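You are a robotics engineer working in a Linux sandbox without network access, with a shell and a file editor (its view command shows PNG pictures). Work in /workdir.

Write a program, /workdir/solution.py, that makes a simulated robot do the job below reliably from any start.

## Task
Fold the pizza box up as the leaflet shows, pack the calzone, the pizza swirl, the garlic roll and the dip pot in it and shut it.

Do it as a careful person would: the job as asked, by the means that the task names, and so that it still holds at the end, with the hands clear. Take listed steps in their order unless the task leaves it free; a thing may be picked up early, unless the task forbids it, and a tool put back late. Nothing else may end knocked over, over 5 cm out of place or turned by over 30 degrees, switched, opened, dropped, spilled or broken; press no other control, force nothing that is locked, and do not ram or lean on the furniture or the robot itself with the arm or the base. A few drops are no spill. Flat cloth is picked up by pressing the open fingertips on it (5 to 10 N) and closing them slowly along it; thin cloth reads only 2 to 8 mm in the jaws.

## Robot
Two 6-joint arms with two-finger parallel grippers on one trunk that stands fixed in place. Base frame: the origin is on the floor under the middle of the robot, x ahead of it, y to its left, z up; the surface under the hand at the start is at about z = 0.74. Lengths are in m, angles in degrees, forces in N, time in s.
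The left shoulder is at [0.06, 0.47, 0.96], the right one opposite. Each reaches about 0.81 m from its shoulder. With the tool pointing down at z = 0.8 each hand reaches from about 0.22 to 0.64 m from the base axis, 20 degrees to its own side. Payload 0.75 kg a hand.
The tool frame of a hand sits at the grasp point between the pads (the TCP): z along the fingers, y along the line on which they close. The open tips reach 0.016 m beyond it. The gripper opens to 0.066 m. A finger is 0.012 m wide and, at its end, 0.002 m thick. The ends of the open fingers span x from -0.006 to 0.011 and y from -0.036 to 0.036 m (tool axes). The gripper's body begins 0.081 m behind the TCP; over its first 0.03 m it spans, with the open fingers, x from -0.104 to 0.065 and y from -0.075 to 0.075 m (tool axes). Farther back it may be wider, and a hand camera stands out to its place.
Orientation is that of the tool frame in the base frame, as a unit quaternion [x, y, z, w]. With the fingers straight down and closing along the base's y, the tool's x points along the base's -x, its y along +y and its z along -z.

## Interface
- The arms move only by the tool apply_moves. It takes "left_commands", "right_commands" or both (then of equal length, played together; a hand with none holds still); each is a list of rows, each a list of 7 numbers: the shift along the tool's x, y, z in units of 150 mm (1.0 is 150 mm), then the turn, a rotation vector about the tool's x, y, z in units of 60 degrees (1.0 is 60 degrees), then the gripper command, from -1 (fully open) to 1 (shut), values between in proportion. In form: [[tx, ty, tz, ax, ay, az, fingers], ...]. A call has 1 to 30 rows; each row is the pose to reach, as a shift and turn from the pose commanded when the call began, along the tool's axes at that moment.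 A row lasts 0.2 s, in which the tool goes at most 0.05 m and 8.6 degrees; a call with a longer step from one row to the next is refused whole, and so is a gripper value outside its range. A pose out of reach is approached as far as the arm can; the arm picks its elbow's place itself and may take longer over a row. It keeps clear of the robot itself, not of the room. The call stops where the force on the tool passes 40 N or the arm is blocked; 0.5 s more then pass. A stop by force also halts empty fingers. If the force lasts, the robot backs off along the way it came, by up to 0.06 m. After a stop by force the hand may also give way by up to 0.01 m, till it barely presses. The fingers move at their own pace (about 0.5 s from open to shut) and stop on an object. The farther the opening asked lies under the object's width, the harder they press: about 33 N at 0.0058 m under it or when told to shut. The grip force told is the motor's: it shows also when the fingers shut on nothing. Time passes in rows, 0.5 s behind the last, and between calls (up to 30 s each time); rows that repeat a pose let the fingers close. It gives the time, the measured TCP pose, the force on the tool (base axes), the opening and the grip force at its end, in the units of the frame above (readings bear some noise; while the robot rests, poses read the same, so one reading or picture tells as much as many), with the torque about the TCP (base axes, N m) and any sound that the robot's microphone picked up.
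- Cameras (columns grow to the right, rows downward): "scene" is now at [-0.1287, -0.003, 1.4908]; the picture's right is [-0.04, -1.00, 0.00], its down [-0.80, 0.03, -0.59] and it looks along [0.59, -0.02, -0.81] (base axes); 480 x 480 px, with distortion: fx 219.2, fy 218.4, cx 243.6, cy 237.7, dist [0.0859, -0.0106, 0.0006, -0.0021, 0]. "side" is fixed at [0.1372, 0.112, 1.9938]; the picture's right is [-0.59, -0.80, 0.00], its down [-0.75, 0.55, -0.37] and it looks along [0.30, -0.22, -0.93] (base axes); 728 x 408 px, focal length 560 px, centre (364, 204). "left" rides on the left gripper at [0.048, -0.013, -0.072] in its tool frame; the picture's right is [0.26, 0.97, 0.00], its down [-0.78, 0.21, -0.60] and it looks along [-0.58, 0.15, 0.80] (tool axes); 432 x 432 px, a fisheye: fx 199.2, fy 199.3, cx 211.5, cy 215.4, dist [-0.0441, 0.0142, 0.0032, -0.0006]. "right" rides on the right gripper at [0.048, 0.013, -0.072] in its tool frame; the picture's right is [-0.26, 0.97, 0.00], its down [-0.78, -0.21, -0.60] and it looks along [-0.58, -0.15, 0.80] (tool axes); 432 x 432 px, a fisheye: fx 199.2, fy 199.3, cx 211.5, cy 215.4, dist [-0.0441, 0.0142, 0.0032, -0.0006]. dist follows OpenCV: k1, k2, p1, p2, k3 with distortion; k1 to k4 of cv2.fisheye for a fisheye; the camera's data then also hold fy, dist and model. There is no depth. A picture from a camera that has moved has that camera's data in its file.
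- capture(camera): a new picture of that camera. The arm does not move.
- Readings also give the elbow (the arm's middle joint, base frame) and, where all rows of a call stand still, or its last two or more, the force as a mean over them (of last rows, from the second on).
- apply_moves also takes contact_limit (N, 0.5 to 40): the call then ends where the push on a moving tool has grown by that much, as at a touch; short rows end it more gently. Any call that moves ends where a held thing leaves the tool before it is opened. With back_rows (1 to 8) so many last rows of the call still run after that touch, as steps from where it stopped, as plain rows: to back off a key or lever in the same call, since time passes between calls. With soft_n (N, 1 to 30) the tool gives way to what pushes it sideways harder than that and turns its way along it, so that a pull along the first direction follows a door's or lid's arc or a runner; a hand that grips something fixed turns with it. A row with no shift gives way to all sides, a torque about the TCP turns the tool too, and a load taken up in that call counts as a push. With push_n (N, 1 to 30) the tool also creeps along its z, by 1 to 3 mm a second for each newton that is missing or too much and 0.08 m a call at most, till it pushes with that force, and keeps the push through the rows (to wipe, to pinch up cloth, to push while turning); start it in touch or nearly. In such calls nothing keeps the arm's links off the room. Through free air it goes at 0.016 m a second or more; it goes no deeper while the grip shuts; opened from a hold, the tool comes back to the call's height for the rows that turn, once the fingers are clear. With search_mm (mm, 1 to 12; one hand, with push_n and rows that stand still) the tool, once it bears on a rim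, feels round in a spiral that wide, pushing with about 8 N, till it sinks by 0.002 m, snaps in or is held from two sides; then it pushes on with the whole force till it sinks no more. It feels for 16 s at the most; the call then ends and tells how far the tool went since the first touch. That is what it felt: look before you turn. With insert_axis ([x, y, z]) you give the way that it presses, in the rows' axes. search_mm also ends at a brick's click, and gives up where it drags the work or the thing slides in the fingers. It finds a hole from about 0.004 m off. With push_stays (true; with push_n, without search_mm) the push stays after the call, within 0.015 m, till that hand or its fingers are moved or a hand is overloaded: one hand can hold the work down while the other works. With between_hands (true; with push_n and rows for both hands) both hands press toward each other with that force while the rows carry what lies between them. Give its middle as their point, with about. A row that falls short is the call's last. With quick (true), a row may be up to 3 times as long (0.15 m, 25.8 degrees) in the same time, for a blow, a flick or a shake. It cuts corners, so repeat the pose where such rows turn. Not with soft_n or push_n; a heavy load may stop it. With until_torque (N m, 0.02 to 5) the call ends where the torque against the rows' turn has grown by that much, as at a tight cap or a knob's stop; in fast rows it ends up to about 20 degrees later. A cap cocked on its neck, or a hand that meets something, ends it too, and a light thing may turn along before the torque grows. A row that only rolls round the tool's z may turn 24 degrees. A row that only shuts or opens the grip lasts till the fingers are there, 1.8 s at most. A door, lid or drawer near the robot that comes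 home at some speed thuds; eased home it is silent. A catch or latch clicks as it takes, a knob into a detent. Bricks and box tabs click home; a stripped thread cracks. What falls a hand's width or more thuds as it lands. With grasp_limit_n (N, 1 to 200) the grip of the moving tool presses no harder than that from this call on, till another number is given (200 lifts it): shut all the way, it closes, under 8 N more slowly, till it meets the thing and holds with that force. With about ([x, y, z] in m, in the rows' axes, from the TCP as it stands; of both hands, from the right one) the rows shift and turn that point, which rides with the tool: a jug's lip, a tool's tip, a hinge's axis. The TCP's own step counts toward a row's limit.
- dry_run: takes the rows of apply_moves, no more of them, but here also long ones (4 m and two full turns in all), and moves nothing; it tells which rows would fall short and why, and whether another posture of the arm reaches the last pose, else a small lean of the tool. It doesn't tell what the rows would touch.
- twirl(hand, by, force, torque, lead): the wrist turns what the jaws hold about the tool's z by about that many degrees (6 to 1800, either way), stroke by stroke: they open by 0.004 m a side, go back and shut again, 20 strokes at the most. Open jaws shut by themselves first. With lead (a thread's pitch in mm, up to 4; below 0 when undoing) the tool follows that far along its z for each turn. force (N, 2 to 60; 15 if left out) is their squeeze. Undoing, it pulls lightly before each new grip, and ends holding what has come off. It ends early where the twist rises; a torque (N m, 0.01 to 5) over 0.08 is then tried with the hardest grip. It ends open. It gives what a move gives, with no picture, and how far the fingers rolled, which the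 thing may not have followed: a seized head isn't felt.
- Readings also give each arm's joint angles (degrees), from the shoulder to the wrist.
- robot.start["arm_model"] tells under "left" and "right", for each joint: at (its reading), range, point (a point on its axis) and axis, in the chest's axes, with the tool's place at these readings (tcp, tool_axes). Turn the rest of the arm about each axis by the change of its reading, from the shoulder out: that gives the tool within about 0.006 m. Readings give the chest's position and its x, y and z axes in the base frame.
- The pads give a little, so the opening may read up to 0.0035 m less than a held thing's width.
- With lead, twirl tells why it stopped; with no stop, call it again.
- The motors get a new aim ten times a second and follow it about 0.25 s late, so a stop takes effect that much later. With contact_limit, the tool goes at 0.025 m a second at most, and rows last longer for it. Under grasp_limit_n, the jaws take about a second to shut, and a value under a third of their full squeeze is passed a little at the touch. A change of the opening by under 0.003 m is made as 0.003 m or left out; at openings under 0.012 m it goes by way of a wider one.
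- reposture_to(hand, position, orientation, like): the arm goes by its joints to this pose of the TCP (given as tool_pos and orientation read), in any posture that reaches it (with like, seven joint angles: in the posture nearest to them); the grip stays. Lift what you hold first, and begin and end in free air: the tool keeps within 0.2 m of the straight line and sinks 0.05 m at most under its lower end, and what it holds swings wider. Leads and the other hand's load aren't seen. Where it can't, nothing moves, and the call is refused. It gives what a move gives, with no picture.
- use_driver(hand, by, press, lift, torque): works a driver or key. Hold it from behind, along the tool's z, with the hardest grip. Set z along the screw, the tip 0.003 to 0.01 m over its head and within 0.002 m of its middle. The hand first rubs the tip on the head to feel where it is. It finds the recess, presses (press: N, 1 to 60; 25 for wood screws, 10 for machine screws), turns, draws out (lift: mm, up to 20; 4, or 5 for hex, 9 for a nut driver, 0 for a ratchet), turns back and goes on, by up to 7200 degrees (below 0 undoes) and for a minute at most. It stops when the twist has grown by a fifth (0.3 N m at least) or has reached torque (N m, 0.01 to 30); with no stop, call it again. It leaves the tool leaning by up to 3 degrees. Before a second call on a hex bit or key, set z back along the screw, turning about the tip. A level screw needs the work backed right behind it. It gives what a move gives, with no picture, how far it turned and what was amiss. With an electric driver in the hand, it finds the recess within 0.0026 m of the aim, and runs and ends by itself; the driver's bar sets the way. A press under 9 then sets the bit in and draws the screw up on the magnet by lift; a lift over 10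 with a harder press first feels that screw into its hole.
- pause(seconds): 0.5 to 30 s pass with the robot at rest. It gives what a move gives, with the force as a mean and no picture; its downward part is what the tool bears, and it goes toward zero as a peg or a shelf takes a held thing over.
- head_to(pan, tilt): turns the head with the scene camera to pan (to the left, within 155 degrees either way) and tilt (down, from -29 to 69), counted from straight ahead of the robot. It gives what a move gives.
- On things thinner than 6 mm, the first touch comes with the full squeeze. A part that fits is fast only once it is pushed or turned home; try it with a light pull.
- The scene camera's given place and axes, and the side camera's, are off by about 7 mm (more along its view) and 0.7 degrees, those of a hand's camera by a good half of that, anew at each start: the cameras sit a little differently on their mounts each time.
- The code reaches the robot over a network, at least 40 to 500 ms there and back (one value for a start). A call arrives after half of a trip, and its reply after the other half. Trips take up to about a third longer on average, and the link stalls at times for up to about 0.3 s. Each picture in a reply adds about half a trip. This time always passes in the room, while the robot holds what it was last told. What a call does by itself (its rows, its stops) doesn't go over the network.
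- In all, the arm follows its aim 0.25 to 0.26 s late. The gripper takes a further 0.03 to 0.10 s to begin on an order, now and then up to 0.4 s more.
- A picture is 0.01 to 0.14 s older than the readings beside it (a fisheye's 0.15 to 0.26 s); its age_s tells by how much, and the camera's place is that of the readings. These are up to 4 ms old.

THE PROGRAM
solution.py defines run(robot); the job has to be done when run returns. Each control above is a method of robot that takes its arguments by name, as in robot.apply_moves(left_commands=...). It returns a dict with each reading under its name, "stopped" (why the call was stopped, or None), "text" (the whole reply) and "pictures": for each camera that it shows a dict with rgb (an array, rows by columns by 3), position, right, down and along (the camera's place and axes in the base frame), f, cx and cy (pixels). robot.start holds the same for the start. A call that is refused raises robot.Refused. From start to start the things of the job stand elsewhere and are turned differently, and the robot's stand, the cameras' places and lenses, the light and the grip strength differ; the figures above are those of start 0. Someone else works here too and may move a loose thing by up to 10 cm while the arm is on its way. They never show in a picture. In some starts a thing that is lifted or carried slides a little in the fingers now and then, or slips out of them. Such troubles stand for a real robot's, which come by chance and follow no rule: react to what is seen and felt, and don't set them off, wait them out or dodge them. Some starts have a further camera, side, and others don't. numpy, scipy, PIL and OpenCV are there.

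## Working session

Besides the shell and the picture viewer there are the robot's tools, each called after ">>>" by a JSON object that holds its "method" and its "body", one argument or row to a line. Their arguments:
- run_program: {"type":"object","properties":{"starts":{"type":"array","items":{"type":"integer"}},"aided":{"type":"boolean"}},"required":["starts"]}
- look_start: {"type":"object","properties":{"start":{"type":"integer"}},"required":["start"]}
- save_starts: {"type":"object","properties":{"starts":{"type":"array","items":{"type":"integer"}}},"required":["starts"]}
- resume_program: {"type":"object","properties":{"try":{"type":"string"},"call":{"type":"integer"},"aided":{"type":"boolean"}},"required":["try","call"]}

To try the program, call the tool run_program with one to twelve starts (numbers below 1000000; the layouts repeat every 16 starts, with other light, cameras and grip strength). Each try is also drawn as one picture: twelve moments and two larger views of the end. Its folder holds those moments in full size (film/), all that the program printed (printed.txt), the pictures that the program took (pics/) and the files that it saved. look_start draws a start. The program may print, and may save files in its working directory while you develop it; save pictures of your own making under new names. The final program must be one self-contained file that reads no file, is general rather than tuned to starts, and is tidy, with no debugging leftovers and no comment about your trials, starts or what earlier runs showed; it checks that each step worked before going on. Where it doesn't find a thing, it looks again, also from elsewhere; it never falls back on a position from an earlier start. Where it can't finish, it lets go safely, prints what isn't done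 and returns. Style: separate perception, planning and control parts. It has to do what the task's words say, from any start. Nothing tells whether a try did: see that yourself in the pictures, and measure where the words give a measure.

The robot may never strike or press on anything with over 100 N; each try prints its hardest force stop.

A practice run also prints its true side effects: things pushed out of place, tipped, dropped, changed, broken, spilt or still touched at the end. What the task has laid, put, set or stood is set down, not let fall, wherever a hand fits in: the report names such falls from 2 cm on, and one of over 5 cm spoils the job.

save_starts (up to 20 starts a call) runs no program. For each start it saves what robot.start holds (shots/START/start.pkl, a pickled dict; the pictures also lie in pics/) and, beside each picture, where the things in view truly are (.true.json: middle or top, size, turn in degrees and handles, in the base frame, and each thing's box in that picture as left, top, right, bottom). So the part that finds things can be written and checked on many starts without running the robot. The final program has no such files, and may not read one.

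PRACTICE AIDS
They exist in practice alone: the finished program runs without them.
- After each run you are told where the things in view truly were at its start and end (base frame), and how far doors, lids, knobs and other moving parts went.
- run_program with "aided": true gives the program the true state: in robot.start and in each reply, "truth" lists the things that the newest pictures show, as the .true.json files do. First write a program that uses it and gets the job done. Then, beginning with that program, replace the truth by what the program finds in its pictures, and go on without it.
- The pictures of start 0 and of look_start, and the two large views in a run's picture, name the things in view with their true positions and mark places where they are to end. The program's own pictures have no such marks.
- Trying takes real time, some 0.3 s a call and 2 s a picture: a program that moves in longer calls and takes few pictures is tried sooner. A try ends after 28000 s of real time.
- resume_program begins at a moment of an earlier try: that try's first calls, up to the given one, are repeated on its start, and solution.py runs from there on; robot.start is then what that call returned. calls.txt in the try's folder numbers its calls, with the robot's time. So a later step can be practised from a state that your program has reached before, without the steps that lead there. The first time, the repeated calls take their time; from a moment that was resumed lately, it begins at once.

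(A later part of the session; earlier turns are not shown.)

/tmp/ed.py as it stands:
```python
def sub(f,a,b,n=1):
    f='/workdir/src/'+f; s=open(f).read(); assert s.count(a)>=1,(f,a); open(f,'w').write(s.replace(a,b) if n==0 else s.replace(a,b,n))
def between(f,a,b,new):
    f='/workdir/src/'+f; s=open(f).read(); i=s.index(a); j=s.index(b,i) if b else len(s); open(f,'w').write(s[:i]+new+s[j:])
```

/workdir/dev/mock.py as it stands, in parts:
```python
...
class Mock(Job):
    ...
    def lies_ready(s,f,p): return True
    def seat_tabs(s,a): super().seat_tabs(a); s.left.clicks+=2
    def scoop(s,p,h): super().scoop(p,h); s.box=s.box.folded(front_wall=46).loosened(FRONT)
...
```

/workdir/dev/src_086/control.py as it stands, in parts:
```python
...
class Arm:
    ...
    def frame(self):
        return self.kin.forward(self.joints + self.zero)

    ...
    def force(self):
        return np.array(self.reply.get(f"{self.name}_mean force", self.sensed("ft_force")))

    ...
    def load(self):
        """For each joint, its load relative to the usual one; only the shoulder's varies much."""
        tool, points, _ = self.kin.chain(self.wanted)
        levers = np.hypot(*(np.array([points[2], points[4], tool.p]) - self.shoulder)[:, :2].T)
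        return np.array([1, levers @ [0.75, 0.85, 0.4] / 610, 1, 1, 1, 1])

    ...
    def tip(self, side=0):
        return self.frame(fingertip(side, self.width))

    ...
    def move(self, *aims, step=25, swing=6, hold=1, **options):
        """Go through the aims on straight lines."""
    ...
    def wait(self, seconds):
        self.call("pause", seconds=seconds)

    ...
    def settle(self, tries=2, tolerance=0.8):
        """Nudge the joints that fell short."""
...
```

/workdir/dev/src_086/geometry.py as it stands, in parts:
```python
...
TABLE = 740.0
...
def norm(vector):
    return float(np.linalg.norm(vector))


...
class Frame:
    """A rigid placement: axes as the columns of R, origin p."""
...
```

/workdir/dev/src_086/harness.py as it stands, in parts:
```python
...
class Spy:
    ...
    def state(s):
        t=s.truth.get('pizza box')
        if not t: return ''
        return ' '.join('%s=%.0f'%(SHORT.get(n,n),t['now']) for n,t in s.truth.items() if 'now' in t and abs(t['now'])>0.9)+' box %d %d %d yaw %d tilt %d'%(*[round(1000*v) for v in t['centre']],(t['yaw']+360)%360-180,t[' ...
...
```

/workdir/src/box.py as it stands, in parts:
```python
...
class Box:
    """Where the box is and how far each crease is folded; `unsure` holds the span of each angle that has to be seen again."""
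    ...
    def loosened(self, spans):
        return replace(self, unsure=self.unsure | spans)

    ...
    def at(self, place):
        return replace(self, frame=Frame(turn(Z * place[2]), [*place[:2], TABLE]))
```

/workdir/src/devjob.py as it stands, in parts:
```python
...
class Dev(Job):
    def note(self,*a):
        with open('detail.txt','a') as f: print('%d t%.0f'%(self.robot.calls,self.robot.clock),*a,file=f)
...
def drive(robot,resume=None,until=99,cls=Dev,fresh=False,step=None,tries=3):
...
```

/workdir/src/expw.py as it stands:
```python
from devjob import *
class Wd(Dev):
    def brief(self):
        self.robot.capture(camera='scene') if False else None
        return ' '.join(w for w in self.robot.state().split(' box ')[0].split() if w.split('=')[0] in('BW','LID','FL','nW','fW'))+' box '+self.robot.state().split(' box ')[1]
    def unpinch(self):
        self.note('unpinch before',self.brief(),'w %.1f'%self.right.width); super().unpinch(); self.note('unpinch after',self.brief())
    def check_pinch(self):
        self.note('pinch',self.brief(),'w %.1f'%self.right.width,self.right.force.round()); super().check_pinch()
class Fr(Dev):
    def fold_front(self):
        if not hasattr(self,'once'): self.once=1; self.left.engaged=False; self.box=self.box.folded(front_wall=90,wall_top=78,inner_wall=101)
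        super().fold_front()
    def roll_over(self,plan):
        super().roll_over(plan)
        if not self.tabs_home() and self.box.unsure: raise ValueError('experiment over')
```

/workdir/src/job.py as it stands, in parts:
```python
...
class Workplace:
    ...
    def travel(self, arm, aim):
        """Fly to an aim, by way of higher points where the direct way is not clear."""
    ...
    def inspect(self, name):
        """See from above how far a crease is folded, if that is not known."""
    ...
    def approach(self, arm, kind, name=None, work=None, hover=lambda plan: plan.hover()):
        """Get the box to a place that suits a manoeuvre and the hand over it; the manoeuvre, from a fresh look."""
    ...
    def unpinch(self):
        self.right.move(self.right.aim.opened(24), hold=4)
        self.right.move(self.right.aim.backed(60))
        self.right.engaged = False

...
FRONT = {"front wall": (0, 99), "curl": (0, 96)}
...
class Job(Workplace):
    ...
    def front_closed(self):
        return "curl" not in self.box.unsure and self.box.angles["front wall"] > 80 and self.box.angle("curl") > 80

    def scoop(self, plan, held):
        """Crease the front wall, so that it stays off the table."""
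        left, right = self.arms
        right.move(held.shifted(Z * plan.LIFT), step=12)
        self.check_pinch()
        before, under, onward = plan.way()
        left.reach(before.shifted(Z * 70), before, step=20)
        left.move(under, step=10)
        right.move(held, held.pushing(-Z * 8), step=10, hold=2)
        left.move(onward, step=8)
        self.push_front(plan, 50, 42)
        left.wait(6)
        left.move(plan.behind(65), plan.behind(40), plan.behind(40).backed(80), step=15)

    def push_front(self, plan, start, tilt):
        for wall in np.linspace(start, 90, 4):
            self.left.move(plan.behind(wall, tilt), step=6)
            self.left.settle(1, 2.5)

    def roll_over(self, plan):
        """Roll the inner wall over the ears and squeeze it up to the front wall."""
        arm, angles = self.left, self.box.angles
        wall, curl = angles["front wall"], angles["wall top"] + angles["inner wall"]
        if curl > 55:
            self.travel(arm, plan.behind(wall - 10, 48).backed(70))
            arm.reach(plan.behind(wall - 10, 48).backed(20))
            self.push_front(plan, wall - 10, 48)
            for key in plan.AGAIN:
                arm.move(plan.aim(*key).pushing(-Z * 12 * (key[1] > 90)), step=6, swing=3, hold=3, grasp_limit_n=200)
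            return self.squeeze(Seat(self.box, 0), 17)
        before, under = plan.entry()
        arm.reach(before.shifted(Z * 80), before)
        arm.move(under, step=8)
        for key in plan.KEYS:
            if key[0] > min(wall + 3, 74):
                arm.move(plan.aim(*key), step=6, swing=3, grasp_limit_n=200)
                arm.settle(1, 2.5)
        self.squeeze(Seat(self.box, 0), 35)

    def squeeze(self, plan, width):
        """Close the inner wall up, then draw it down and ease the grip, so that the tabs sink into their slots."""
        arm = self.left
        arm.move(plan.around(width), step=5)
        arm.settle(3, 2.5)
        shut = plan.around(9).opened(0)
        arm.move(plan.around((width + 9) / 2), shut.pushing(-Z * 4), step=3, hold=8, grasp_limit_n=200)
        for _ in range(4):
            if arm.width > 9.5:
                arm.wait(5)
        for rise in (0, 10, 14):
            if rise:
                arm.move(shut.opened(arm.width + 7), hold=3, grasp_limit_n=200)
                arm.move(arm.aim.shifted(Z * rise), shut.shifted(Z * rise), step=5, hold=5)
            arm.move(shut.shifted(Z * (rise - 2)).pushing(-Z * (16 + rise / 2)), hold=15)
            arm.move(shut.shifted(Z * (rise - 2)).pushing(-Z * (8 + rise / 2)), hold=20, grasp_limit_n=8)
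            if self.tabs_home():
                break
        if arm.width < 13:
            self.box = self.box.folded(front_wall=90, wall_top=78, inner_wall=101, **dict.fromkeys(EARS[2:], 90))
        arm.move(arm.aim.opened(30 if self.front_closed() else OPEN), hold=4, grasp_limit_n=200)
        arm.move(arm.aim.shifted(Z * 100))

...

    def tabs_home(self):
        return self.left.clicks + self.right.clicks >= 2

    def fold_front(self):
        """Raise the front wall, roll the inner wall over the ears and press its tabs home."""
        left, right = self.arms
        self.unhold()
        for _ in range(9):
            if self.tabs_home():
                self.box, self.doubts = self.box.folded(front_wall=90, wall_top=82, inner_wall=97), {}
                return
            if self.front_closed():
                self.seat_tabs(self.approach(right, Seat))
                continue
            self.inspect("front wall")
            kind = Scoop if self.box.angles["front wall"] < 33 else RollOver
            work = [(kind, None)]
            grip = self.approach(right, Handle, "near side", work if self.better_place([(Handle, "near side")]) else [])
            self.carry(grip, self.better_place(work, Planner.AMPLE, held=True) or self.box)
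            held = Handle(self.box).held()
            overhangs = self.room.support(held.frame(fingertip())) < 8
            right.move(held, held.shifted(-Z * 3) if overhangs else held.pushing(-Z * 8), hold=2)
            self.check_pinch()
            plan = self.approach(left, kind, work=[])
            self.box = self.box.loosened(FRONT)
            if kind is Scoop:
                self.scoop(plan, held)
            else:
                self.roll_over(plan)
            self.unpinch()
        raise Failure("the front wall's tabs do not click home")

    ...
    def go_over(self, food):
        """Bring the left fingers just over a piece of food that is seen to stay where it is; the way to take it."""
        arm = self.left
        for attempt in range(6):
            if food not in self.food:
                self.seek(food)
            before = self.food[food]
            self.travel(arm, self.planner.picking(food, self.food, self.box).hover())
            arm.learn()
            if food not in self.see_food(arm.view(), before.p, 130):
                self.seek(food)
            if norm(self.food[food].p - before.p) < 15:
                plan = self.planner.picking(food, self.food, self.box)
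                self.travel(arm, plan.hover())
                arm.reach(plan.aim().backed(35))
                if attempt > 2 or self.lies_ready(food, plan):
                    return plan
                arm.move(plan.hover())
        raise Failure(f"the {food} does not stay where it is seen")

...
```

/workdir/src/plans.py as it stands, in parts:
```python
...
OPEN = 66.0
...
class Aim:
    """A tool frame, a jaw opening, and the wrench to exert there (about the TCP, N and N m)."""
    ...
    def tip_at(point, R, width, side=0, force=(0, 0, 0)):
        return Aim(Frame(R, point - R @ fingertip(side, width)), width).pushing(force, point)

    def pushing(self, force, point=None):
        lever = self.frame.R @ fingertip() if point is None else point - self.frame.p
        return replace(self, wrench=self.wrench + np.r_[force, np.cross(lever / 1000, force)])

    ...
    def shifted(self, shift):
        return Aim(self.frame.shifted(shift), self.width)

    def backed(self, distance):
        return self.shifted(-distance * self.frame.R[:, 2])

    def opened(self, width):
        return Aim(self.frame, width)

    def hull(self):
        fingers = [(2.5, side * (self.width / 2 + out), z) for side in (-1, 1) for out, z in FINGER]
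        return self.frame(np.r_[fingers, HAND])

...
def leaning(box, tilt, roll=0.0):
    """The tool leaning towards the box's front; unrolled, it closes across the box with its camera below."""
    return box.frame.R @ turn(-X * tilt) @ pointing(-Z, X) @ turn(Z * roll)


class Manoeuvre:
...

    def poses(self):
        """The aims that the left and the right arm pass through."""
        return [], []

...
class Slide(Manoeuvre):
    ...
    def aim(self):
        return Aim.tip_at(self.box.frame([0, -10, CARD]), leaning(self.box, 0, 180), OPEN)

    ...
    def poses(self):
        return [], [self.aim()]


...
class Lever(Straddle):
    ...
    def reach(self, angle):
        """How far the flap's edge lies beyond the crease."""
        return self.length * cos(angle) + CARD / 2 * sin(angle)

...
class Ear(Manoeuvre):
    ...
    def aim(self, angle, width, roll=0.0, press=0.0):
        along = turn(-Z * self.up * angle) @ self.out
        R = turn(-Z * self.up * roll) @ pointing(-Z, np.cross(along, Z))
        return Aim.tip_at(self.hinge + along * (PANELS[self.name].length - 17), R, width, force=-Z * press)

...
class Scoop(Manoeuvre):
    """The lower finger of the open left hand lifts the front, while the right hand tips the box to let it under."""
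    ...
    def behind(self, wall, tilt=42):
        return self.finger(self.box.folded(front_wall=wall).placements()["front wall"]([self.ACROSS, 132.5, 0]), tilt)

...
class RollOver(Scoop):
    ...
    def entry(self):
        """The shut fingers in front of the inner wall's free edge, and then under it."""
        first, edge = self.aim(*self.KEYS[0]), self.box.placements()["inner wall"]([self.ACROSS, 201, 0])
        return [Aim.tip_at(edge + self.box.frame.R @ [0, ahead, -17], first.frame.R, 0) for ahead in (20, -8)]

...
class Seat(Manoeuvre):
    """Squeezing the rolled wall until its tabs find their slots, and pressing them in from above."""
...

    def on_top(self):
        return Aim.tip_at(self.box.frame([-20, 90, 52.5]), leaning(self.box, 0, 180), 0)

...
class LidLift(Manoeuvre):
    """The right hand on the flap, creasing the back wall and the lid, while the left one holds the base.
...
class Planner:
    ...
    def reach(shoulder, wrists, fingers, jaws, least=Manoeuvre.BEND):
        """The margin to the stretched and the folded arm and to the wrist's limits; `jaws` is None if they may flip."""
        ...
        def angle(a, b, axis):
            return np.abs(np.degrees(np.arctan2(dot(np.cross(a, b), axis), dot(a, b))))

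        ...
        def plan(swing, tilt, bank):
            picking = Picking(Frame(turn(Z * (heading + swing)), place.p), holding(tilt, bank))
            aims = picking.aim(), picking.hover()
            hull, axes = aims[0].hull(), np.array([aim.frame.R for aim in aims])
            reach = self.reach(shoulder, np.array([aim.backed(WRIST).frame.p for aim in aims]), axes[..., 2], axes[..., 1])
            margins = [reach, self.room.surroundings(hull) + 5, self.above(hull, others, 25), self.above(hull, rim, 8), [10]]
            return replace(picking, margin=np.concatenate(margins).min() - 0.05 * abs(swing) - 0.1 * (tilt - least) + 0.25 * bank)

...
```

```bash
cd /workdir; cat >> src/expw.py <<'E'
class Sq(Wd):
    def brief(self): return ' '.join(w for w in self.robot.state().split(' box ')[0].split() if w.split('=')[0] in('FW','WT','IW','nS'))+' box '+self.robot.state().split(' box ')[1]
    def fold_front(self):
        arm=self.left; box=self.box.at(self.box.place+[-0.6,-3,-0.5])
        def around(width,tilt):
            R=leaning(box,tilt,-90); side=int(np.sign(R[:,1]@box.frame.R[:,1]))
            return Aim.tip_at(box.frame([Scoop.ACROSS,99-42*sin(tilt),9]),R,width,side)
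        def say(t): self.robot.capture(camera='left'); self.note(t,self.brief(),'w %.1f'%arm.width,arm.force.round(),arm.tip().round()-[0,0,740])
        say('start')
        for tilt,rise,grip in((-6,8,12),(-9,8,15),(-12,10,20)):
            w=9-42*sin(tilt)
            arm.move(arm.aim.opened(arm.width+5),hold=3,grasp_limit_n=200)
            arm.move(around(w+4,tilt).shifted(Z*rise),step=5,swing=3,hold=2); say('up')
            shut=around(w,tilt).opened(0)
            arm.move(shut.shifted(Z*rise),hold=6,grasp_limit_n=grip); say('shut')
            arm.move(shut.shifted(Z*(rise-2)).pushing(-Z*20),hold=10); say('down')
            if self.tabs_home(): break
        raise ValueError('over')
E
cat > solution.py <<'E'
import sys; sys.path.insert(0,'/workdir/src')
from expw import *
def run(robot): drive(robot,resume='089_start96/ck_7.pkl',until=8,cls=Sq,tries=1,fresh=711)
E
head -3 runs/095_start96/calls.txt; sed -n 708,713p runs/095_start96/calls.txt | cut -c1-100
```

```text
1 2.6 s apply_moves
2 5.1 s apply_moves
3 6.3 s head_to
708 1249.5 s apply_moves
709 1252.2 s apply_moves
710 1256.0 s apply_moves
711 1260.8 s apply_moves
712 1262.2 s apply_moves
713 1264.8 s apply_moves
```

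>>> {"method": "resume_program", "body": {
  "try": "095_start96",
  "call": 711,
  "aided": true
}}

```text
start 96: the program ran to its end; ended at 1286 s after 15 calls; force stops 0; side effects: none; picture: runs/096_start96/film.png
truly, at the start (base frame, m): pizza box middle [0.423, -0.202, 0.741], turned -170.0 degrees; calzone middle [0.406, 0.088, 0.762], turned -84.0 degrees; pizza box inside top [0.424, -0.204, 0.743], turned -170.0 degrees; pizza swirl middle [0.486, 0.088, 0.76], turned -50.0 degrees; garlic roll middle [0.566, 0.088, 0.762], turned -90.0 degrees; dip pot middle [0.644, 0.089, 0.762], turned -80.0 degrees; folded class t-shirt middle [0.526, 0.273, 0.791], turned -90.0 degrees; folded class t-shirt middle [0.528, 0.28, 0.771], turned -89.0 degrees; cooling board middle [0.526, 0.088, 0.745], turned -90.0 degrees; folded class t-shirt middle [0.516, 0.274, 0.75], turned -91.0 degrees; pizza box inner wall middle [0.394, -0.03, 0.741], turned to 0.0 degrees (shut 90.0, open 0.0); pizza box wall top middle [0.399, -0.056, 0.741], turned to -0.0 degrees (shut 90.0, open 0.0); pizza box right front ear middle [0.289, -0.101, 0.741], turned to -0.0 degrees (shut 90.0, open 0.0); pizza box right side middle [0.309, -0.221, 0.741], turned to 0.0 degrees (shut 90.0, open 0.0); pizza box front wall middle [0.403, -0.083, 0.741], turned to -0.0 degrees (shut 90.0, open 0.0); pizza box left front ear middle [0.517, -0.062, 0.741], turned to -0.0 degrees (shut 90.0, open 0.0)
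truly, at the end (base frame, m): pizza box middle [0.356, -0.132, 0.742], turned -171.0 degrees; calzone middle [0.406, 0.088, 0.762], turned -84.0 degrees; pizza box inside top [0.356, -0.134, 0.743], turned -171.0 degrees; pizza swirl middle [0.486, 0.088, 0.76], turned -50.0 degrees; garlic roll middle [0.566, 0.088, 0.762], turned -90.0 degrees; dip pot middle [0.644, 0.089, 0.762], turned -80.0 degrees; pizza box lid flap middle [0.41, -0.475, 0.742], turned to 0.1 degrees (shut 90.0, open 0.0); pizza box right lid wing middle [0.288, -0.385, 0.742], turned to 0.2 degrees (shut 90.0, open 0.0); pizza box lid middle [0.393, -0.365, 0.741], turned to 0.0 degrees (shut 90.0, open 0.0); pizza box left lid wing middle [0.498, -0.352, 0.742], turned to 0.1 degrees (shut 90.0, open 0.0); pizza box right back ear middle [0.307, -0.236, 0.766], turned to 86.4 degrees (shut 90.0, open 0.0); folded class t-shirt middle [0.526, 0.273, 0.791], turned -90.0 degrees; pizza box back wall middle [0.375, -0.251, 0.742], turned to -0.1 degrees (shut 90.0, open 0.0); folded class t-shirt middle [0.528, 0.28, 0.771], turned -89.0 degrees; pizza box left back ear middle [0.435, -0.217, 0.766], turned to 83.7 degrees (shut 90.0, open 0.0); folded class t-shirt middle [0.516, 0.274, 0.75], turned -91.0 degrees
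truly, parts that move: pizza box inner wall turns from 90 (shut) to 0 (open) degrees: 0 at the start, 0 to 115.5 on the way, 67.7 at the end; pizza box wall top turns from 90 (shut) to 0 (open) degrees: -0 at the start, -0 to 65.9 on the way, 40 at the end; pizza box right front ear turns from 90 (shut) to 0 (open) degrees: -0 at the start, -0 to 94.4 on the way, 88.8 at the end; pizza box right side turns from 90 (shut) to 0 (open) degrees: 0 at the start, 0 to 91.6 on the way, 89.3 at the end; pizza box front wall turns from 90 (shut) to 0 (open) degrees: -0 at the start, -0 to 90.5 on the way, 52.3 at the end; pizza box left front ear turns from 90 (shut) to 0 (open) degrees: -0 at the start, -0 to 94.3 on the way, 89.3 at the end; pizza box right back ear turns from 90 (shut) to 0 (open) degrees: 86.4 at the start, 86.4 to 86.4 on the way, 86.4 at the end; pizza box back wall turns from 90 (shut) to 0 (open) degrees: 0.1 at the start, -0.6 to 3.2 on the way, -0.1 at the end
FAIL lock the front wall 720 the left arm cannot reach [288. -54. 771.] move
726 t1286 END lock the front wall  | IW=68 WT=40 nFE=89 nS=89 FW=52 fFE=89 nBE=86 fS=89 fBE=84 box 356 -132 742 yaw 9 tilt 0
wall 14
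```

```bash
cd /workdir; cat runs/096_start96/detail.txt | cut -c1-170; sed -n 711,721p runs/095_start96/calls.txt >/dev/null; python - <<'E'
import pickle
log=pickle.load(open('/workdir/runs/096_start96/log.pkl','rb'))
for c,n,k,r in log[:9]:
    print(c,r.get('left_joint angles'))
E
```

```text
712 t1261 start IW=114 WT=66 nS=90 FW=90 box 356 -136 742 yaw 8 tilt 0 w 9.1 [ 0. -4.  9.] [284. -53.   3.]
715 t1264 up IW=115 WT=65 nS=90 FW=90 box 356 -135 742 yaw 9 tilt 0 w 17.9 [-7. 17.  2.] [283. -48.   3.]
717 t1266 shut IW=115 WT=65 nS=90 FW=90 box 355 -133 743 yaw 9 tilt 1 w 9.4 [  5. -16.  -2.] [282. -50.   6.]
719 t1269 down IW=114 WT=66 nS=90 FW=90 box 354 -133 742 yaw 9 tilt 0 w 9.4 [  5. -14.  17.] [281. -50.   2.]
720 t1271 FAIL lock the front wall the left arm cannot reach [288. -54. 771.] ['fold_front', 'move'] IW=114 WT=66 nFE=90 nS=90 FW=90 fFE=90 nBE=86 fS=90 fBE=84 box 354 -1
0 [66.5, 58.9, 0.0, 51.6, -0.5, 70.0, 72.1]
712 None
713 [66.5, 59.1, 0.0, 51.6, -0.4, 70.1, 72.1]
714 [66.8, 66.9, 0.0, 35.8, -1.6, 85.2, 72.7]
715 None
716 [67.0, 65.8, 0.0, 37.4, -1.9, 83.9, 72.9]
717 None
718 [67.0, 65.7, 0.0, 38.3, -1.7, 82.9, 72.9]
719 None
```

```bash
cd /workdir; cat > /tmp/e2.py <<'E'
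exec(open('/tmp/ed.py').read())
between('job.py','    def roll_over(self, plan):','    def tabs_home(self):','''    def roll_over(self, plan):
        """Roll the inner wall over the ears; the opening at which the left fingers then lie round both walls."""
        arm, angles = self.left, self.box.angles
        wall = angles["front wall"]
        if angles["wall top"] + angles["inner wall"] > 55:
            self.travel(arm, plan.behind(wall - 10, 48).backed(70))
            arm.reach(plan.behind(wall - 10, 48).backed(20))
            self.push_front(plan, wall - 10, 48)
            for key in plan.AGAIN:
                arm.move(plan.aim(*key).pushing(-Z * 12 * (key[1] > 90)), step=6, swing=3, hold=3, grasp_limit_n=200)
            return 17
        before, under = plan.entry()
        arm.reach(before.shifted(Z * 80), before)
        arm.move(under, step=8)
        for key in plan.KEYS:
            if key[0] > min(wall + 3, 74):
                arm.move(plan.aim(*key), step=6, swing=3, grasp_limit_n=200)
                arm.settle(1, 2.5)
        return 35

    def squeeze(self, plan, width):
        """Close the inner wall up, then draw it down and ease the grip, so that the tabs sink into their slots."""
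        arm = self.left
        arm.move(plan.around(width), step=5)
        arm.settle(3, 2.5)
        shut = plan.around(9).opened(0)
        arm.move(plan.around((width + 9) / 2), shut.pushing(-Z * 4), step=3, hold=8, grasp_limit_n=200)
        for _ in range(4):
            if arm.width > 9.5:
                arm.wait(5)
        arm.move(shut.shifted(-Z * 2).pushing(-Z * 16), hold=15)
        arm.move(shut.shifted(-Z * 2).pushing(-Z * 8), hold=20, grasp_limit_n=8)
        self.unpinch()
        if arm.width < 13 and not self.tabs_home():
            self.seat_tabs(Seat(self.box.at(self.box.place + [*plan.offset(arm.tip())[:2], 0]), 0))
        arm.move(arm.aim.opened(30 if self.tabs_home() else OPEN), hold=4, grasp_limit_n=200)
        arm.move(arm.aim.shifted(Z * 100))

    def seat_tabs(self, plan):
        """Press on the rolled wall, harder and harder, until both tabs have clicked."""
        arm, seat = self.right, plan.on_top()
        self.box = self.box.loosened(FRONT)
        self.travel(arm, plan.hover().opened(0))
        arm.reach(seat.shifted(Z * 25), seat.shifted(Z * 9))
        for press in (10, 16, 22, 28):
            if not self.tabs_home() and norm(arm.force) < 30 and arm.tip()[2] > TABLE + 42:
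                arm.move(seat.pushing(-Z * press), step=4, hold=8)
        arm.move(seat, seat.shifted(Z * 25), plan.hover().opened(0), step=15)

''')
sub('job.py','''                self.scoop(plan, held)
            else:
                self.roll_over(plan)
            self.unpinch()
''','''                self.scoop(plan, held)
            else:
                self.squeeze(Seat(self.box, 0), self.roll_over(plan))
''')
sub('job.py','''        left.move(plan.behind(65), plan.behind(40), plan.behind(40).backed(80), step=15)
''','''        left.move(plan.behind(65), plan.behind(40), plan.behind(40).backed(80), step=15)
        self.unpinch()
''')
between('plans.py','    def on_top(self):','    def poses(self):\n        return [], [self.hover(), self.on_top()]','''    def offset(self, middle):
        """How far the wall lies from its supposed place, given the middle between two fingers that hold it."""
        forward = self.box.frame.R[:, 1]
        return forward * ((middle - self.box.frame([0, 93.5, 0])) @ forward)

    def on_top(self):
        """The shut right fingers on the wall's far end, leaning away from the left hand."""
        return Aim.tip_at(self.box.frame([72, 92, 52.5]), leaning(self.box, -30, 180), 0)

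    def hover(self):
        return self.on_top().shifted(self.box.frame.R @ [0, -90, 70]).opened(OPEN)

''')
E
python /tmp/e2.py; grep -n "front_closed" src/*.py; sed -n '/^class Seat/,/^class LidLift/p' src/plans.py; sed -n 70,118p src/box.py
python - <<'E'
import sys; sys.path.insert(0,'/workdir/src')
from job import *
b=Box(Frame(p=Z*TABLE)); s=Seat(b,0)
print((s.around(9).hull()-Z*TABLE).round()[10:].tolist()); print((s.on_top().hull()-Z*TABLE).round()[10:].tolist())
E
```

```text
src/job.py:404:    def front_closed(self):
src/job.py:487:            if self.front_closed():
class Seat(Manoeuvre):
    """Squeezing the rolled wall until its tabs find their slots, and pressing them in from above."""

    def around(self, width):
        R = leaning(self.box, 0, -90)
        side = int(np.sign(R[:, 1] @ self.box.frame.R[:, 1]))
        return Aim.tip_at(self.box.frame([Scoop.ACROSS, 99, 9]), R, width, side)

    def offset(self, middle):
        """How far the wall lies from its supposed place, given the middle between two fingers that hold it."""
        forward = self.box.frame.R[:, 1]
        return forward * ((middle - self.box.frame([0, 93.5, 0])) @ forward)

    def on_top(self):
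        """The shut right fingers on the wall's far end, leaning away from the left hand."""
        return Aim.tip_at(self.box.frame([72, 92, 52.5]), leaning(self.box, -30, 180), 0)

    def hover(self):
        return self.on_top().shifted(self.box.frame.R @ [0, -90, 70]).opened(OPEN)

    def poses(self):
        return [], [self.hover(), self.on_top()]


class LidLift(Manoeuvre):
        frames = {"base": self.frame}
        for name, panel in PANELS.items():
            if panel.parent:
                axis = np.array([panel.outward[1], -panel.outward[0], 0.0])
                frames[name] = frames[panel.parent] @ Frame.about(np.array([*panel.hinge, CARD / 2]), axis * self.angles[name])
        return frames

    def crease(self, name):
        """Frame in the middle of a crease: x along the unfolded panel, z off its parent's inner face."""
        panel = PANELS[name]
        outward = np.array([*panel.outward, 0.0])
        local = Frame(np.c_[outward, np.cross(Z, outward), Z], [*panel.hinge, CARD / 2])
        return self.placements()[panel.parent] @ local

    def folded(self, **angles):
        """The box with these angles known; the curl is that of the wall top and the inner wall alike."""
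        angles = {name.replace("_", " "): angle for name, angle in angles.items()}
        angles |= dict.fromkeys(CURL, angles.pop("curl")) if "curl" in angles else {}
        settled = set(angles) | ({"curl"} if CURL[0] in angles else set())
        return Box(self.frame, self.angles | angles, {name: span for name, span in self.unsure.items() if name not in settled})

    def loosened(self, spans):
        return replace(self, unsure=self.unsure | spans)

    def angle(self, name):
        return np.mean([self.angles[part] for part in CURL]) if name == "curl" else self.angles[name]

    def raised(self):
        """How far the lid has turned from lying open on the table."""
        return self.angles["back wall"] + self.angles["lid"]

    def known(self):
        """The panels that hang on no unsure crease."""
        names = ["base"]
        for name, panel in PANELS.items():
            if panel.parent in names and ("curl" if name in CURL else name) not in self.unsure:
                names.append(name)
        return names

    @property
    def yaw(self):
        return self.frame.yaw

    @property
    def place(self):
        return np.array([*self.frame.p[:2], self.yaw])

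    def at(self, place):
        return replace(self, frame=Frame(turn(Z * place[2]), [*place[:2], TABLE]))
[[-27.0, 20.0, 106.0], [-27.0, 20.0, 150.0], [-26.0, 170.0, 106.0], [-26.0, 170.0, 150.0], [-82.0, 20.0, 106.0], [-82.0, 20.0, 150.0], [-82.0, 170.0, 106.0], [-82.0, 170.0, 150.0], [50.0, 72.0, 106.0], [50.0, 72.0, 150.0], [50.0, 116.0, 106.0], [50.0, 116.0, 150.0], [-120.0, 74.0, 85.0], [-120.0, 74.0, 125.0], [-120.0, 114.0, 85.0], [-120.0, 114.0, 125.0], [-15.0, 54.0, 250.0], [-14.0, 134.0, 250.0], [-94.0, 55.0, 250.0], [-94.0, 134.0, 250.0]]
[[147.0, 70.0, 152.0], [147.0, 48.0, 190.0], [-3.0, 70.0, 152.0], [-3.0, 48.0, 190.0], [147.0, 21.0, 124.0], [147.0, -1.0, 162.0], [-3.0, 21.0, 124.0], [-3.0, -1.0, 162.0], [94.0, 136.0, 190.0], [94.0, 114.0, 228.0], [50.0, 136.0, 190.0], [50.0, 114.0, 228.0], [92.0, -0.0, 87.0], [92.0, -20.0, 122.0], [52.0, -0.0, 87.0], [52.0, -20.0, 122.0], [112.0, 8.0, 282.0], [32.0, 8.0, 282.0], [112.0, -61.0, 242.0], [32.0, -61.0, 242.0]]
```

```bash
cd /workdir; cat > /tmp/e3.py <<'E'
exec(open('/tmp/ed.py').read())
between('plans.py','    def offset(self, middle):','class LidLift(Manoeuvre):','''    def on_top(self):
        """The shut right fingers on the wall's far end, leaning away from the left hand."""
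        return Aim.tip_at(self.box.frame([72, 94, 54]), leaning(self.box, -40, 180), 0)

    def hover(self):
        return self.on_top().shifted(self.box.frame.R @ [0, -90, 70])


''')
sub('job.py','''self.seat_tabs(Seat(self.box.at(self.box.place + [*plan.offset(arm.tip())[:2], 0]), 0))''','''self.seat_tabs(plan)''')
sub('job.py','''self.travel(arm, plan.hover().opened(0))''','''self.travel(arm, plan.hover())''')
sub('job.py','''plan.hover().opened(0), step=15)''','''plan.hover(), step=15)''')
sub('job.py','''        arm.reach(seat.shifted(Z * 25), seat.shifted(Z * 9))''','''        arm.reach(seat.shifted(Z * 25), seat.shifted(Z * 10))''')
sub('job.py','''    def front_closed(self):
        return "curl" not in self.box.unsure and self.box.angles["front wall"] > 80 and self.box.angle("curl") > 80

''','')
sub('job.py','''            if self.front_closed():
                self.seat_tabs(self.approach(right, Seat))
                continue
            self.inspect("front wall")
''','''            self.inspect("front wall")
            if min(self.box.angles["front wall"], self.box.angle("curl")) > 80:
                self.seat_tabs(Seat(self.box, 0))
                continue
''')
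E
python /tmp/e3.py; cat > src/expw.py <<'E'
from devjob import *
class Fr(Dev):
    def fold_front(self):
        if not hasattr(self,'once'): self.once=1; self.left.engaged=False; self.box=self.box.loosened(FRONT)
        super().fold_front()
    def squeeze(self,*a):
        super().squeeze(*a); self.n=getattr(self,'n',0)+1
        if not self.tabs_home() and self.n>1: raise ValueError('experiment over')
E
cat > solution.py <<'E'
import sys; sys.path.insert(0,'/workdir/src')
from expw import *
def run(robot): drive(robot,resume='089_start96/ck_7.pkl',until=8,cls=Fr,tries=2,fresh=634)
E
sed -n '/def fold_front/,/def approach_lid/p' src/job.py
```

```text
    def fold_front(self):
        """Raise the front wall, roll the inner wall over the ears and press its tabs home."""
        left, right = self.arms
        self.unhold()
        for _ in range(9):
            if self.tabs_home():
                self.box, self.doubts = self.box.folded(front_wall=90, wall_top=82, inner_wall=97), {}
                return
            self.inspect("front wall")
            if min(self.box.angles["front wall"], self.box.angle("curl")) > 80:
                self.seat_tabs(Seat(self.box, 0))
                continue
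            kind = Scoop if self.box.angles["front wall"] < 33 else RollOver
            work = [(kind, None)]
            grip = self.approach(right, Handle, "near side", work if self.better_place([(Handle, "near side")]) else [])
            self.carry(grip, self.better_place(work, Planner.AMPLE, held=True) or self.box)
            held = Handle(self.box).held()
            overhangs = self.room.support(held.frame(fingertip())) < 8
            right.move(held, held.shifted(-Z * 3) if overhangs else held.pushing(-Z * 8), hold=2)
            self.check_pinch()
            plan = self.approach(left, kind, work=[])
            self.box = self.box.loosened(FRONT)
            if kind is Scoop:
                self.scoop(plan, held)
            else:
                self.squeeze(Seat(self.box, 0), self.roll_over(plan))
        raise Failure("the front wall's tabs do not click home")

    def approach_lid(self, kind, name, work):
```

>>> {"method": "resume_program", "body": {
  "try": "089_start96",
  "call": 634,
  "aided": true
}}

```text
start 96: the program ran to its end; ended at 1267 s after 75 calls; force stops 0; side effects: none; picture: runs/097_start96/film.png
truly, at the start (base frame, m): pizza box middle [0.423, -0.202, 0.741], turned -170.0 degrees; calzone middle [0.406, 0.088, 0.762], turned -84.0 degrees; pizza box inside top [0.424, -0.204, 0.743], turned -170.0 degrees; pizza swirl middle [0.486, 0.088, 0.76], turned -50.0 degrees; garlic roll middle [0.566, 0.088, 0.762], turned -90.0 degrees; dip pot middle [0.644, 0.089, 0.762], turned -80.0 degrees; folded class t-shirt middle [0.526, 0.273, 0.791], turned -90.0 degrees; folded class t-shirt middle [0.528, 0.28, 0.771], turned -89.0 degrees; cooling board middle [0.526, 0.088, 0.745], turned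 -90.0 degrees; folded class t-shirt middle [0.516, 0.274, 0.75], turned -91.0 degrees; pizza box inner wall middle [0.394, -0.03, 0.741], turned to 0.0 degrees (shut 90.0, open 0.0); pizza box wall top middle [0.399, -0.056, 0.741], turned to -0.0 degrees (shut 90.0, open 0.0); pizza box right front ear middle [0.289, -0.101, 0.741], turned to -0.0 degrees (shut 90.0, open 0.0); pizza box right side middle [0.309, -0.221, 0.741], turned to 0.0 degrees (shut 90.0, open 0.0); pizza box front wall middle [0.403, -0.083, 0.741], turned to -0.0 degrees (shut 90.0, open 0.0); pizza box left front ear middle [0.517, -0.062, 0.741], turned to -0.0 degrees (shut 90.0, open 0.0)
truly, at the end (base frame, m): pizza box middle [0.36, -0.138, 0.742], turned -170.0 degrees; calzone middle [0.406, 0.088, 0.762], turned -84.0 degrees; pizza box inside top [0.36, -0.14, 0.743], turned -170.0 degrees; pizza swirl middle [0.486, 0.088, 0.76], turned -50.0 degrees; garlic roll middle [0.566, 0.088, 0.762], turned -90.0 degrees; dip pot middle [0.644, 0.089, 0.762], turned -80.0 degrees; pizza box wall top middle [0.343, -0.046, 0.79], turned to 88.2 degrees (shut 90.0, open 0.0); pizza box right front ear middle [0.282, -0.058, 0.766], turned to 89.6 degrees (shut 90.0, open 0.0); pizza box left side middle [0.45, -0.121, 0.766], turned to 89.2 degrees (shut 90.0, open 0.0); pizza box inner wall middle [0.344, -0.05, 0.766], turned to 90.9 degrees (shut 90.0, open 0.0); pizza box front wall middle [0.342, -0.043, 0.766], turned to 89.4 degrees (shut 90.0, open 0.0); pizza box left back ear middle [0.441, -0.221, 0.766], turned to 83.7 degrees (shut 90.0, open 0.0); pizza box right side middle [0.27, -0.155, 0.766], turned to 89.9 degrees (shut 90.0, open 0.0); pizza box left front ear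 middle [0.404, -0.035, 0.766], turned to 89.6 degrees (shut 90.0, open 0.0); pizza box back wall middle [0.382, -0.257, 0.742], turned to -0.1 degrees (shut 90.0, open 0.0); pizza box right back ear middle [0.314, -0.243, 0.766], turned to 86.4 degrees (shut 90.0, open 0.0)
truly, parts that move: pizza box inner wall turns from 90 (shut) to 0 (open) degrees: 0 at the start, 0 to 113.8 on the way, 90.9 at the end; pizza box wall top turns from 90 (shut) to 0 (open) degrees: -0 at the start, -0 to 89.7 on the way, 88.2 at the end; pizza box right front ear turns from 90 (shut) to 0 (open) degrees: -0 at the start, -0 to 93.9 on the way, 89.6 at the end; pizza box right side turns from 90 (shut) to 0 (open) degrees: 0 at the start, 0 to 91.4 on the way, 89.9 at the end; pizza box front wall turns from 90 (shut) to 0 (open) degrees: -0 at the start, -0 to 90.5 on the way, 89.4 at the end; pizza box left front ear turns from 90 (shut) to 0 (open) degrees: -0 at the start, -0 to 89.6 on the way, 89.6 at the end; pizza box right back ear turns from 90 (shut) to 0 (open) degrees: 86.4 at the start, 86.4 to 86.4 on the way, 86.4 at the end; pizza box back wall turns from 90 (shut) to 0 (open) degrees: 0.1 at the start, -0.8 to 0.8 on the way, -0.1 at the end
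709 t1266 END raise the lid  | IW=91 WT=88 nFE=90 nS=90 FW=89 fFE=89 nBE=86 fS=89 fBE=84 box 360 -138 742 yaw 10 tilt 0
wall 56
```

```bash
cd /workdir; for r in runs/089_*; do grep -B1 "done shut\|done lock" $r/detail.txt | grep IW | cut -c1-150; done; python dev/log.py 097_start96 694 709 FW,WT,IW | sed 's/ c[-0-9,]* / /'; grep heard runs/097_start96/detail.txt
```

```text
584 t1120 FW=90 nFE=90 WT=80 nS=89 IW=99 fFE=90 fS=90 nBE=85 fBE=83 box 364 -123 742 yaw 4 tilt 0
1145 t2202 FW=90 nFE=90 WT=81 nS=89 IW=98 fFE=90 fS=90 BW=88 nBE=90 FL=88 LID=92 fW=88 nW=88 fBE=90 box 345 -70 741 yaw 2 tilt 0
626 t1199 nS=89 nFE=90 nBE=86 FW=90 WT=82 IW=97 fBE=85 fFE=90 fS=89 box 383 -92 741 yaw 4 tilt 0
1074 t2072 nS=89 nFE=90 nBE=91 FW=89 WT=82 IW=96 BW=88 FL=88 LID=92 nW=88 fW=88 fBE=91 fFE=90 fS=89 box 377 -39 741 yaw 8 tilt 0
622 t1090 fS=90 fFE=90 FW=90 fBE=85 WT=80 IW=99 nS=90 nBE=85 nFE=90 box 339 -139 741 yaw 5 tilt 0
645 t1336 FW=90 WT=82 nS=89 fS=89 IW=97 nFE=90 fFE=90 nBE=86 fBE=85 box 329 -160 742 yaw 4 tilt 0
1035 t2145 FW=89 WT=82 nS=89 fS=89 IW=97 nFE=90 fFE=90 BW=88 nBE=91 fBE=90 LID=92 nW=88 FL=88 fW=88 box 311 -111 741 yaw 2 tilt 0
650 t1171 FW=90 WT=82 IW=97 fFE=90 nFE=90 fS=90 nS=90 fBE=85 nBE=84 box 383 -102 741 yaw -4 tilt 0
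1071 t1951 FW=89 WT=83 IW=96 fFE=90 nFE=90 fS=90 nS=89 BW=88 FL=87 LID=93 fW=89 nW=88 fBE=90 nBE=90 box 349 -56 741 yaw 6 tilt 0
634 t1259 nS=89 nBE=84 nFE=90 FW=90 fBE=84 IW=99 WT=80 fS=90 fFE=90 box 388 -85 741 yaw 3 tilt 0
1077 t2132 nS=89 nBE=91 nFE=90 BW=88 nW=88 LID=92 FW=90 FL=87 fW=88 fBE=90 IW=98 WT=81 fS=90 fFE=90 box 387 -13 741 yaw 3 tilt 0
605 t1077 FW=90 WT=81 IW=98 nFE=90 nS=90 fFE=90 fS=89 fBE=85 nBE=85 box 329 -162 741 yaw 2 tilt 0
1070 t1859 FW=90 WT=82 IW=97 nFE=90 nS=89 fFE=90 fS=90 LID=92 fW=88 FL=87 nW=88 BW=88 fBE=89 nBE=90 box 319 -107 741 yaw 2 tilt 0
694 l10 291,-50,26 F8,-15,-2 w8/25 IW=114 WT=66 FW=90 box=357,-137,742,y9,t0 
695 l16 291,-50,26 F-4,11,20 w8/25 
696 l21 291,-51,26 F-6,17,12 w8/25 
697 r5 277,-213,44 F-1,-2,4 w24/0 
698 r4 276,-230,101 F1,2,-6 w24/0 
699 r6 427,-132,132 F-8,-3,2 w0/26 box=358,-138,742,y9,t0 
700 r7 414,-46,71 F-2,-3,3 w0/26 
701 r2 415,-44,73 F-2,-2,-6 w0/26 
702 r2 416,-44,75 F-0,-2,-10 w0/26 
703 r11 416,-44,68 F-6,-5,15 w0/26 IW=113 WT=67 box=358,-138,742,y10,t0 
704 r9 416,-44,68 F-5,-3,22 w0/26 IW=112 WT=68 
705 r9 416,-44,68 F-2,-0,26 w0/26 IW=109 WT=71 box=359,-138,742,y10,t0 
706 r9 416,-47,65 F-1,2,28 w0/26 IW=91 WT=89 box=359,-138,741,y10,t0 
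707 r12 428,-132,137 F8,5,-5 w0/26 WT=90 box=360,-138,742,y10,t0 
708 l5 289,-53,19 F3,-7,-0 w30/0 WT=88 FW=89 
709 l5 289,-55,129 F-2,4,-5 w30/0 
706 TEXT heard: click, click
```

```bash
cd /workdir; cat > /tmp/e4.py <<'E'
exec(open('/tmp/ed.py').read())
sub('job.py','''        if arm.width < 13 and not self.tabs_home():
''','''        if arm.width < 13:
''')
sub('job.py','''        """Press on the rolled wall, harder and harder, until both tabs have clicked."""''','''        """Press the rolled wall down square, and harder still until both tabs have clicked."""''')
sub('job.py','''        for press in (10, 16, 22, 28):
            if not self.tabs_home() and norm(arm.force) < 30 and arm.tip()[2] > TABLE + 42:
''','''        for press in (12, 20, 27, 33):
            if (press < 25 or not self.tabs_home()) and norm(arm.force) < 32 and arm.tip()[2] > TABLE + 42:
''')
sub('job.py','wall_top=82, inner_wall=97','wall_top=87, inner_wall=92')
E
python /tmp/e4.py; sed -i 's/def seat_tabs(s,a): super().seat_tabs(a); s.left.clicks+=2/def seat_tabs(s,a):\n        super().seat_tabs(a); s.left.clicks+=2; h=a.on_top().hull(); s.low["seat"]="%.0f"%s.room.clearance(h).min()/' dev/mock.py; (python dev/mock.py 0 1 2 3 4 5 6 7 > /tmp/m1.txt 2>&1 &  python dev/mock.py 8 9 10 11 12 13 14 15 > /tmp/m2.txt 2>&1; wait); sleep 5; cat /tmp/m1.txt /tmp/m2.txt | cut -c1-330
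```

```text
0 calls 665 sim 1522 looks 78 moves Pr Ea Ea Pr Li Wi Pa  cpu 14 
     RollO  -2(p2 h2 b22); seat 66;
1 calls 632 sim 1459 looks 76 moves Ea Ea Sc Wi Pa  cpu 13 
     RollO  7(p2 h2 b37); seat 109;
2 calls 633 sim 1454 looks 75 moves Ea Ea Sc Li Pa  cpu 11 
     seat 73;
3 calls 666 sim 1514 looks 78 moves Pr Ea Ea Sc Li Wi Pa  cpu 17 
     seat 92;
4 calls 645 sim 1476 looks 76 moves Pr Ea Ea Sc Li Pa  cpu 12 
     seat 97;
5 calls 640 sim 1465 looks 76 moves Pr Ea Ea Sc Li Pa  cpu 12 
     seat 77;
6 calls 643 sim 1465 looks 76 moves Pr Ea Ea Sc Li Pa  cpu 12 
     seat 109;
7 calls 613 sim 1413 looks 74 moves Ea Wi Pa  cpu 13 
     RollO  7(p2 h2 b37); seat 102;
8 calls 648 sim 1492 looks 77 moves Pr Ea Ea Sc Wi Pa  cpu 18 
     Ear near back ear 5(p0 h0 b10); Ear far back ear 7(p62 h2 b10); RollO  5(p0 h0 b15); seat 66;
9 calls 652 sim 1487 looks 77 moves Ea Ea Sc Li Wi Pa  cpu 13 
     seat 86;
10 calls 668 sim 1514 looks 78 moves Pr Pr Ea Ea Sc Wi Pa  cpu 17 
     Ear near back ear 6(p12 h5 b4); Ear far back ear 5(p48 h0 b4); Ear near front ear 5(p0 h0 b4); RollO  -14(p-4 h-4 b13); seat 55; Packi  6(p3 h3 b2); Closi  7(p11 h6 b2);
11 calls 664 sim 1516 looks 78 moves Pr Pr Ea Ea Sc Wi Pa  cpu 18 
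     Ear near back ear 8(p48 h28 b21); Ear far back ear 6(p127 h1 b21); Ear near front ear 5(p0 h0 b21); RollO  7(p2 h2 b16); seat 60;
12 calls 614 sim 1412 looks 74 moves Ea Ea Sc Pa  cpu 15 
     RollO  1(p-1 h-1 b19); seat 63;
13 calls 657 sim 1521 looks 78 moves Pr Ea Ea Sc Li Wi Pa  cpu 19 
     Ear near back ear 5(p0 h0 b29); Ear far back ear 6(p132 h1 b29); Ear near front ear 5(p0 h0 b29); seat 9;
14 calls 654 sim 1496 looks 77 moves Ea Ea Sc Li Wi Pa  cpu 14 
     seat 150;
15 calls 673 sim 1529 looks 78 moves Pr Ea Ea Sc Ro Wi Pa  cpu 18 
     Ear near back ear 7(p2 h2 b3); Ear far back ear 8(p54 h5 b3); Ear near front ear 8(p20 h5 b3); Scoop  4(p7 h3 b2); RollO  -6(p-2 h-2 b25); seat 68;
```

```bash
cd /workdir; cp /tmp/devsolution.py solution.py; cat solution.py
```

```text
import sys; sys.path.insert(0,'/workdir/src')
from devjob import *
def run(robot): drive(robot)
```

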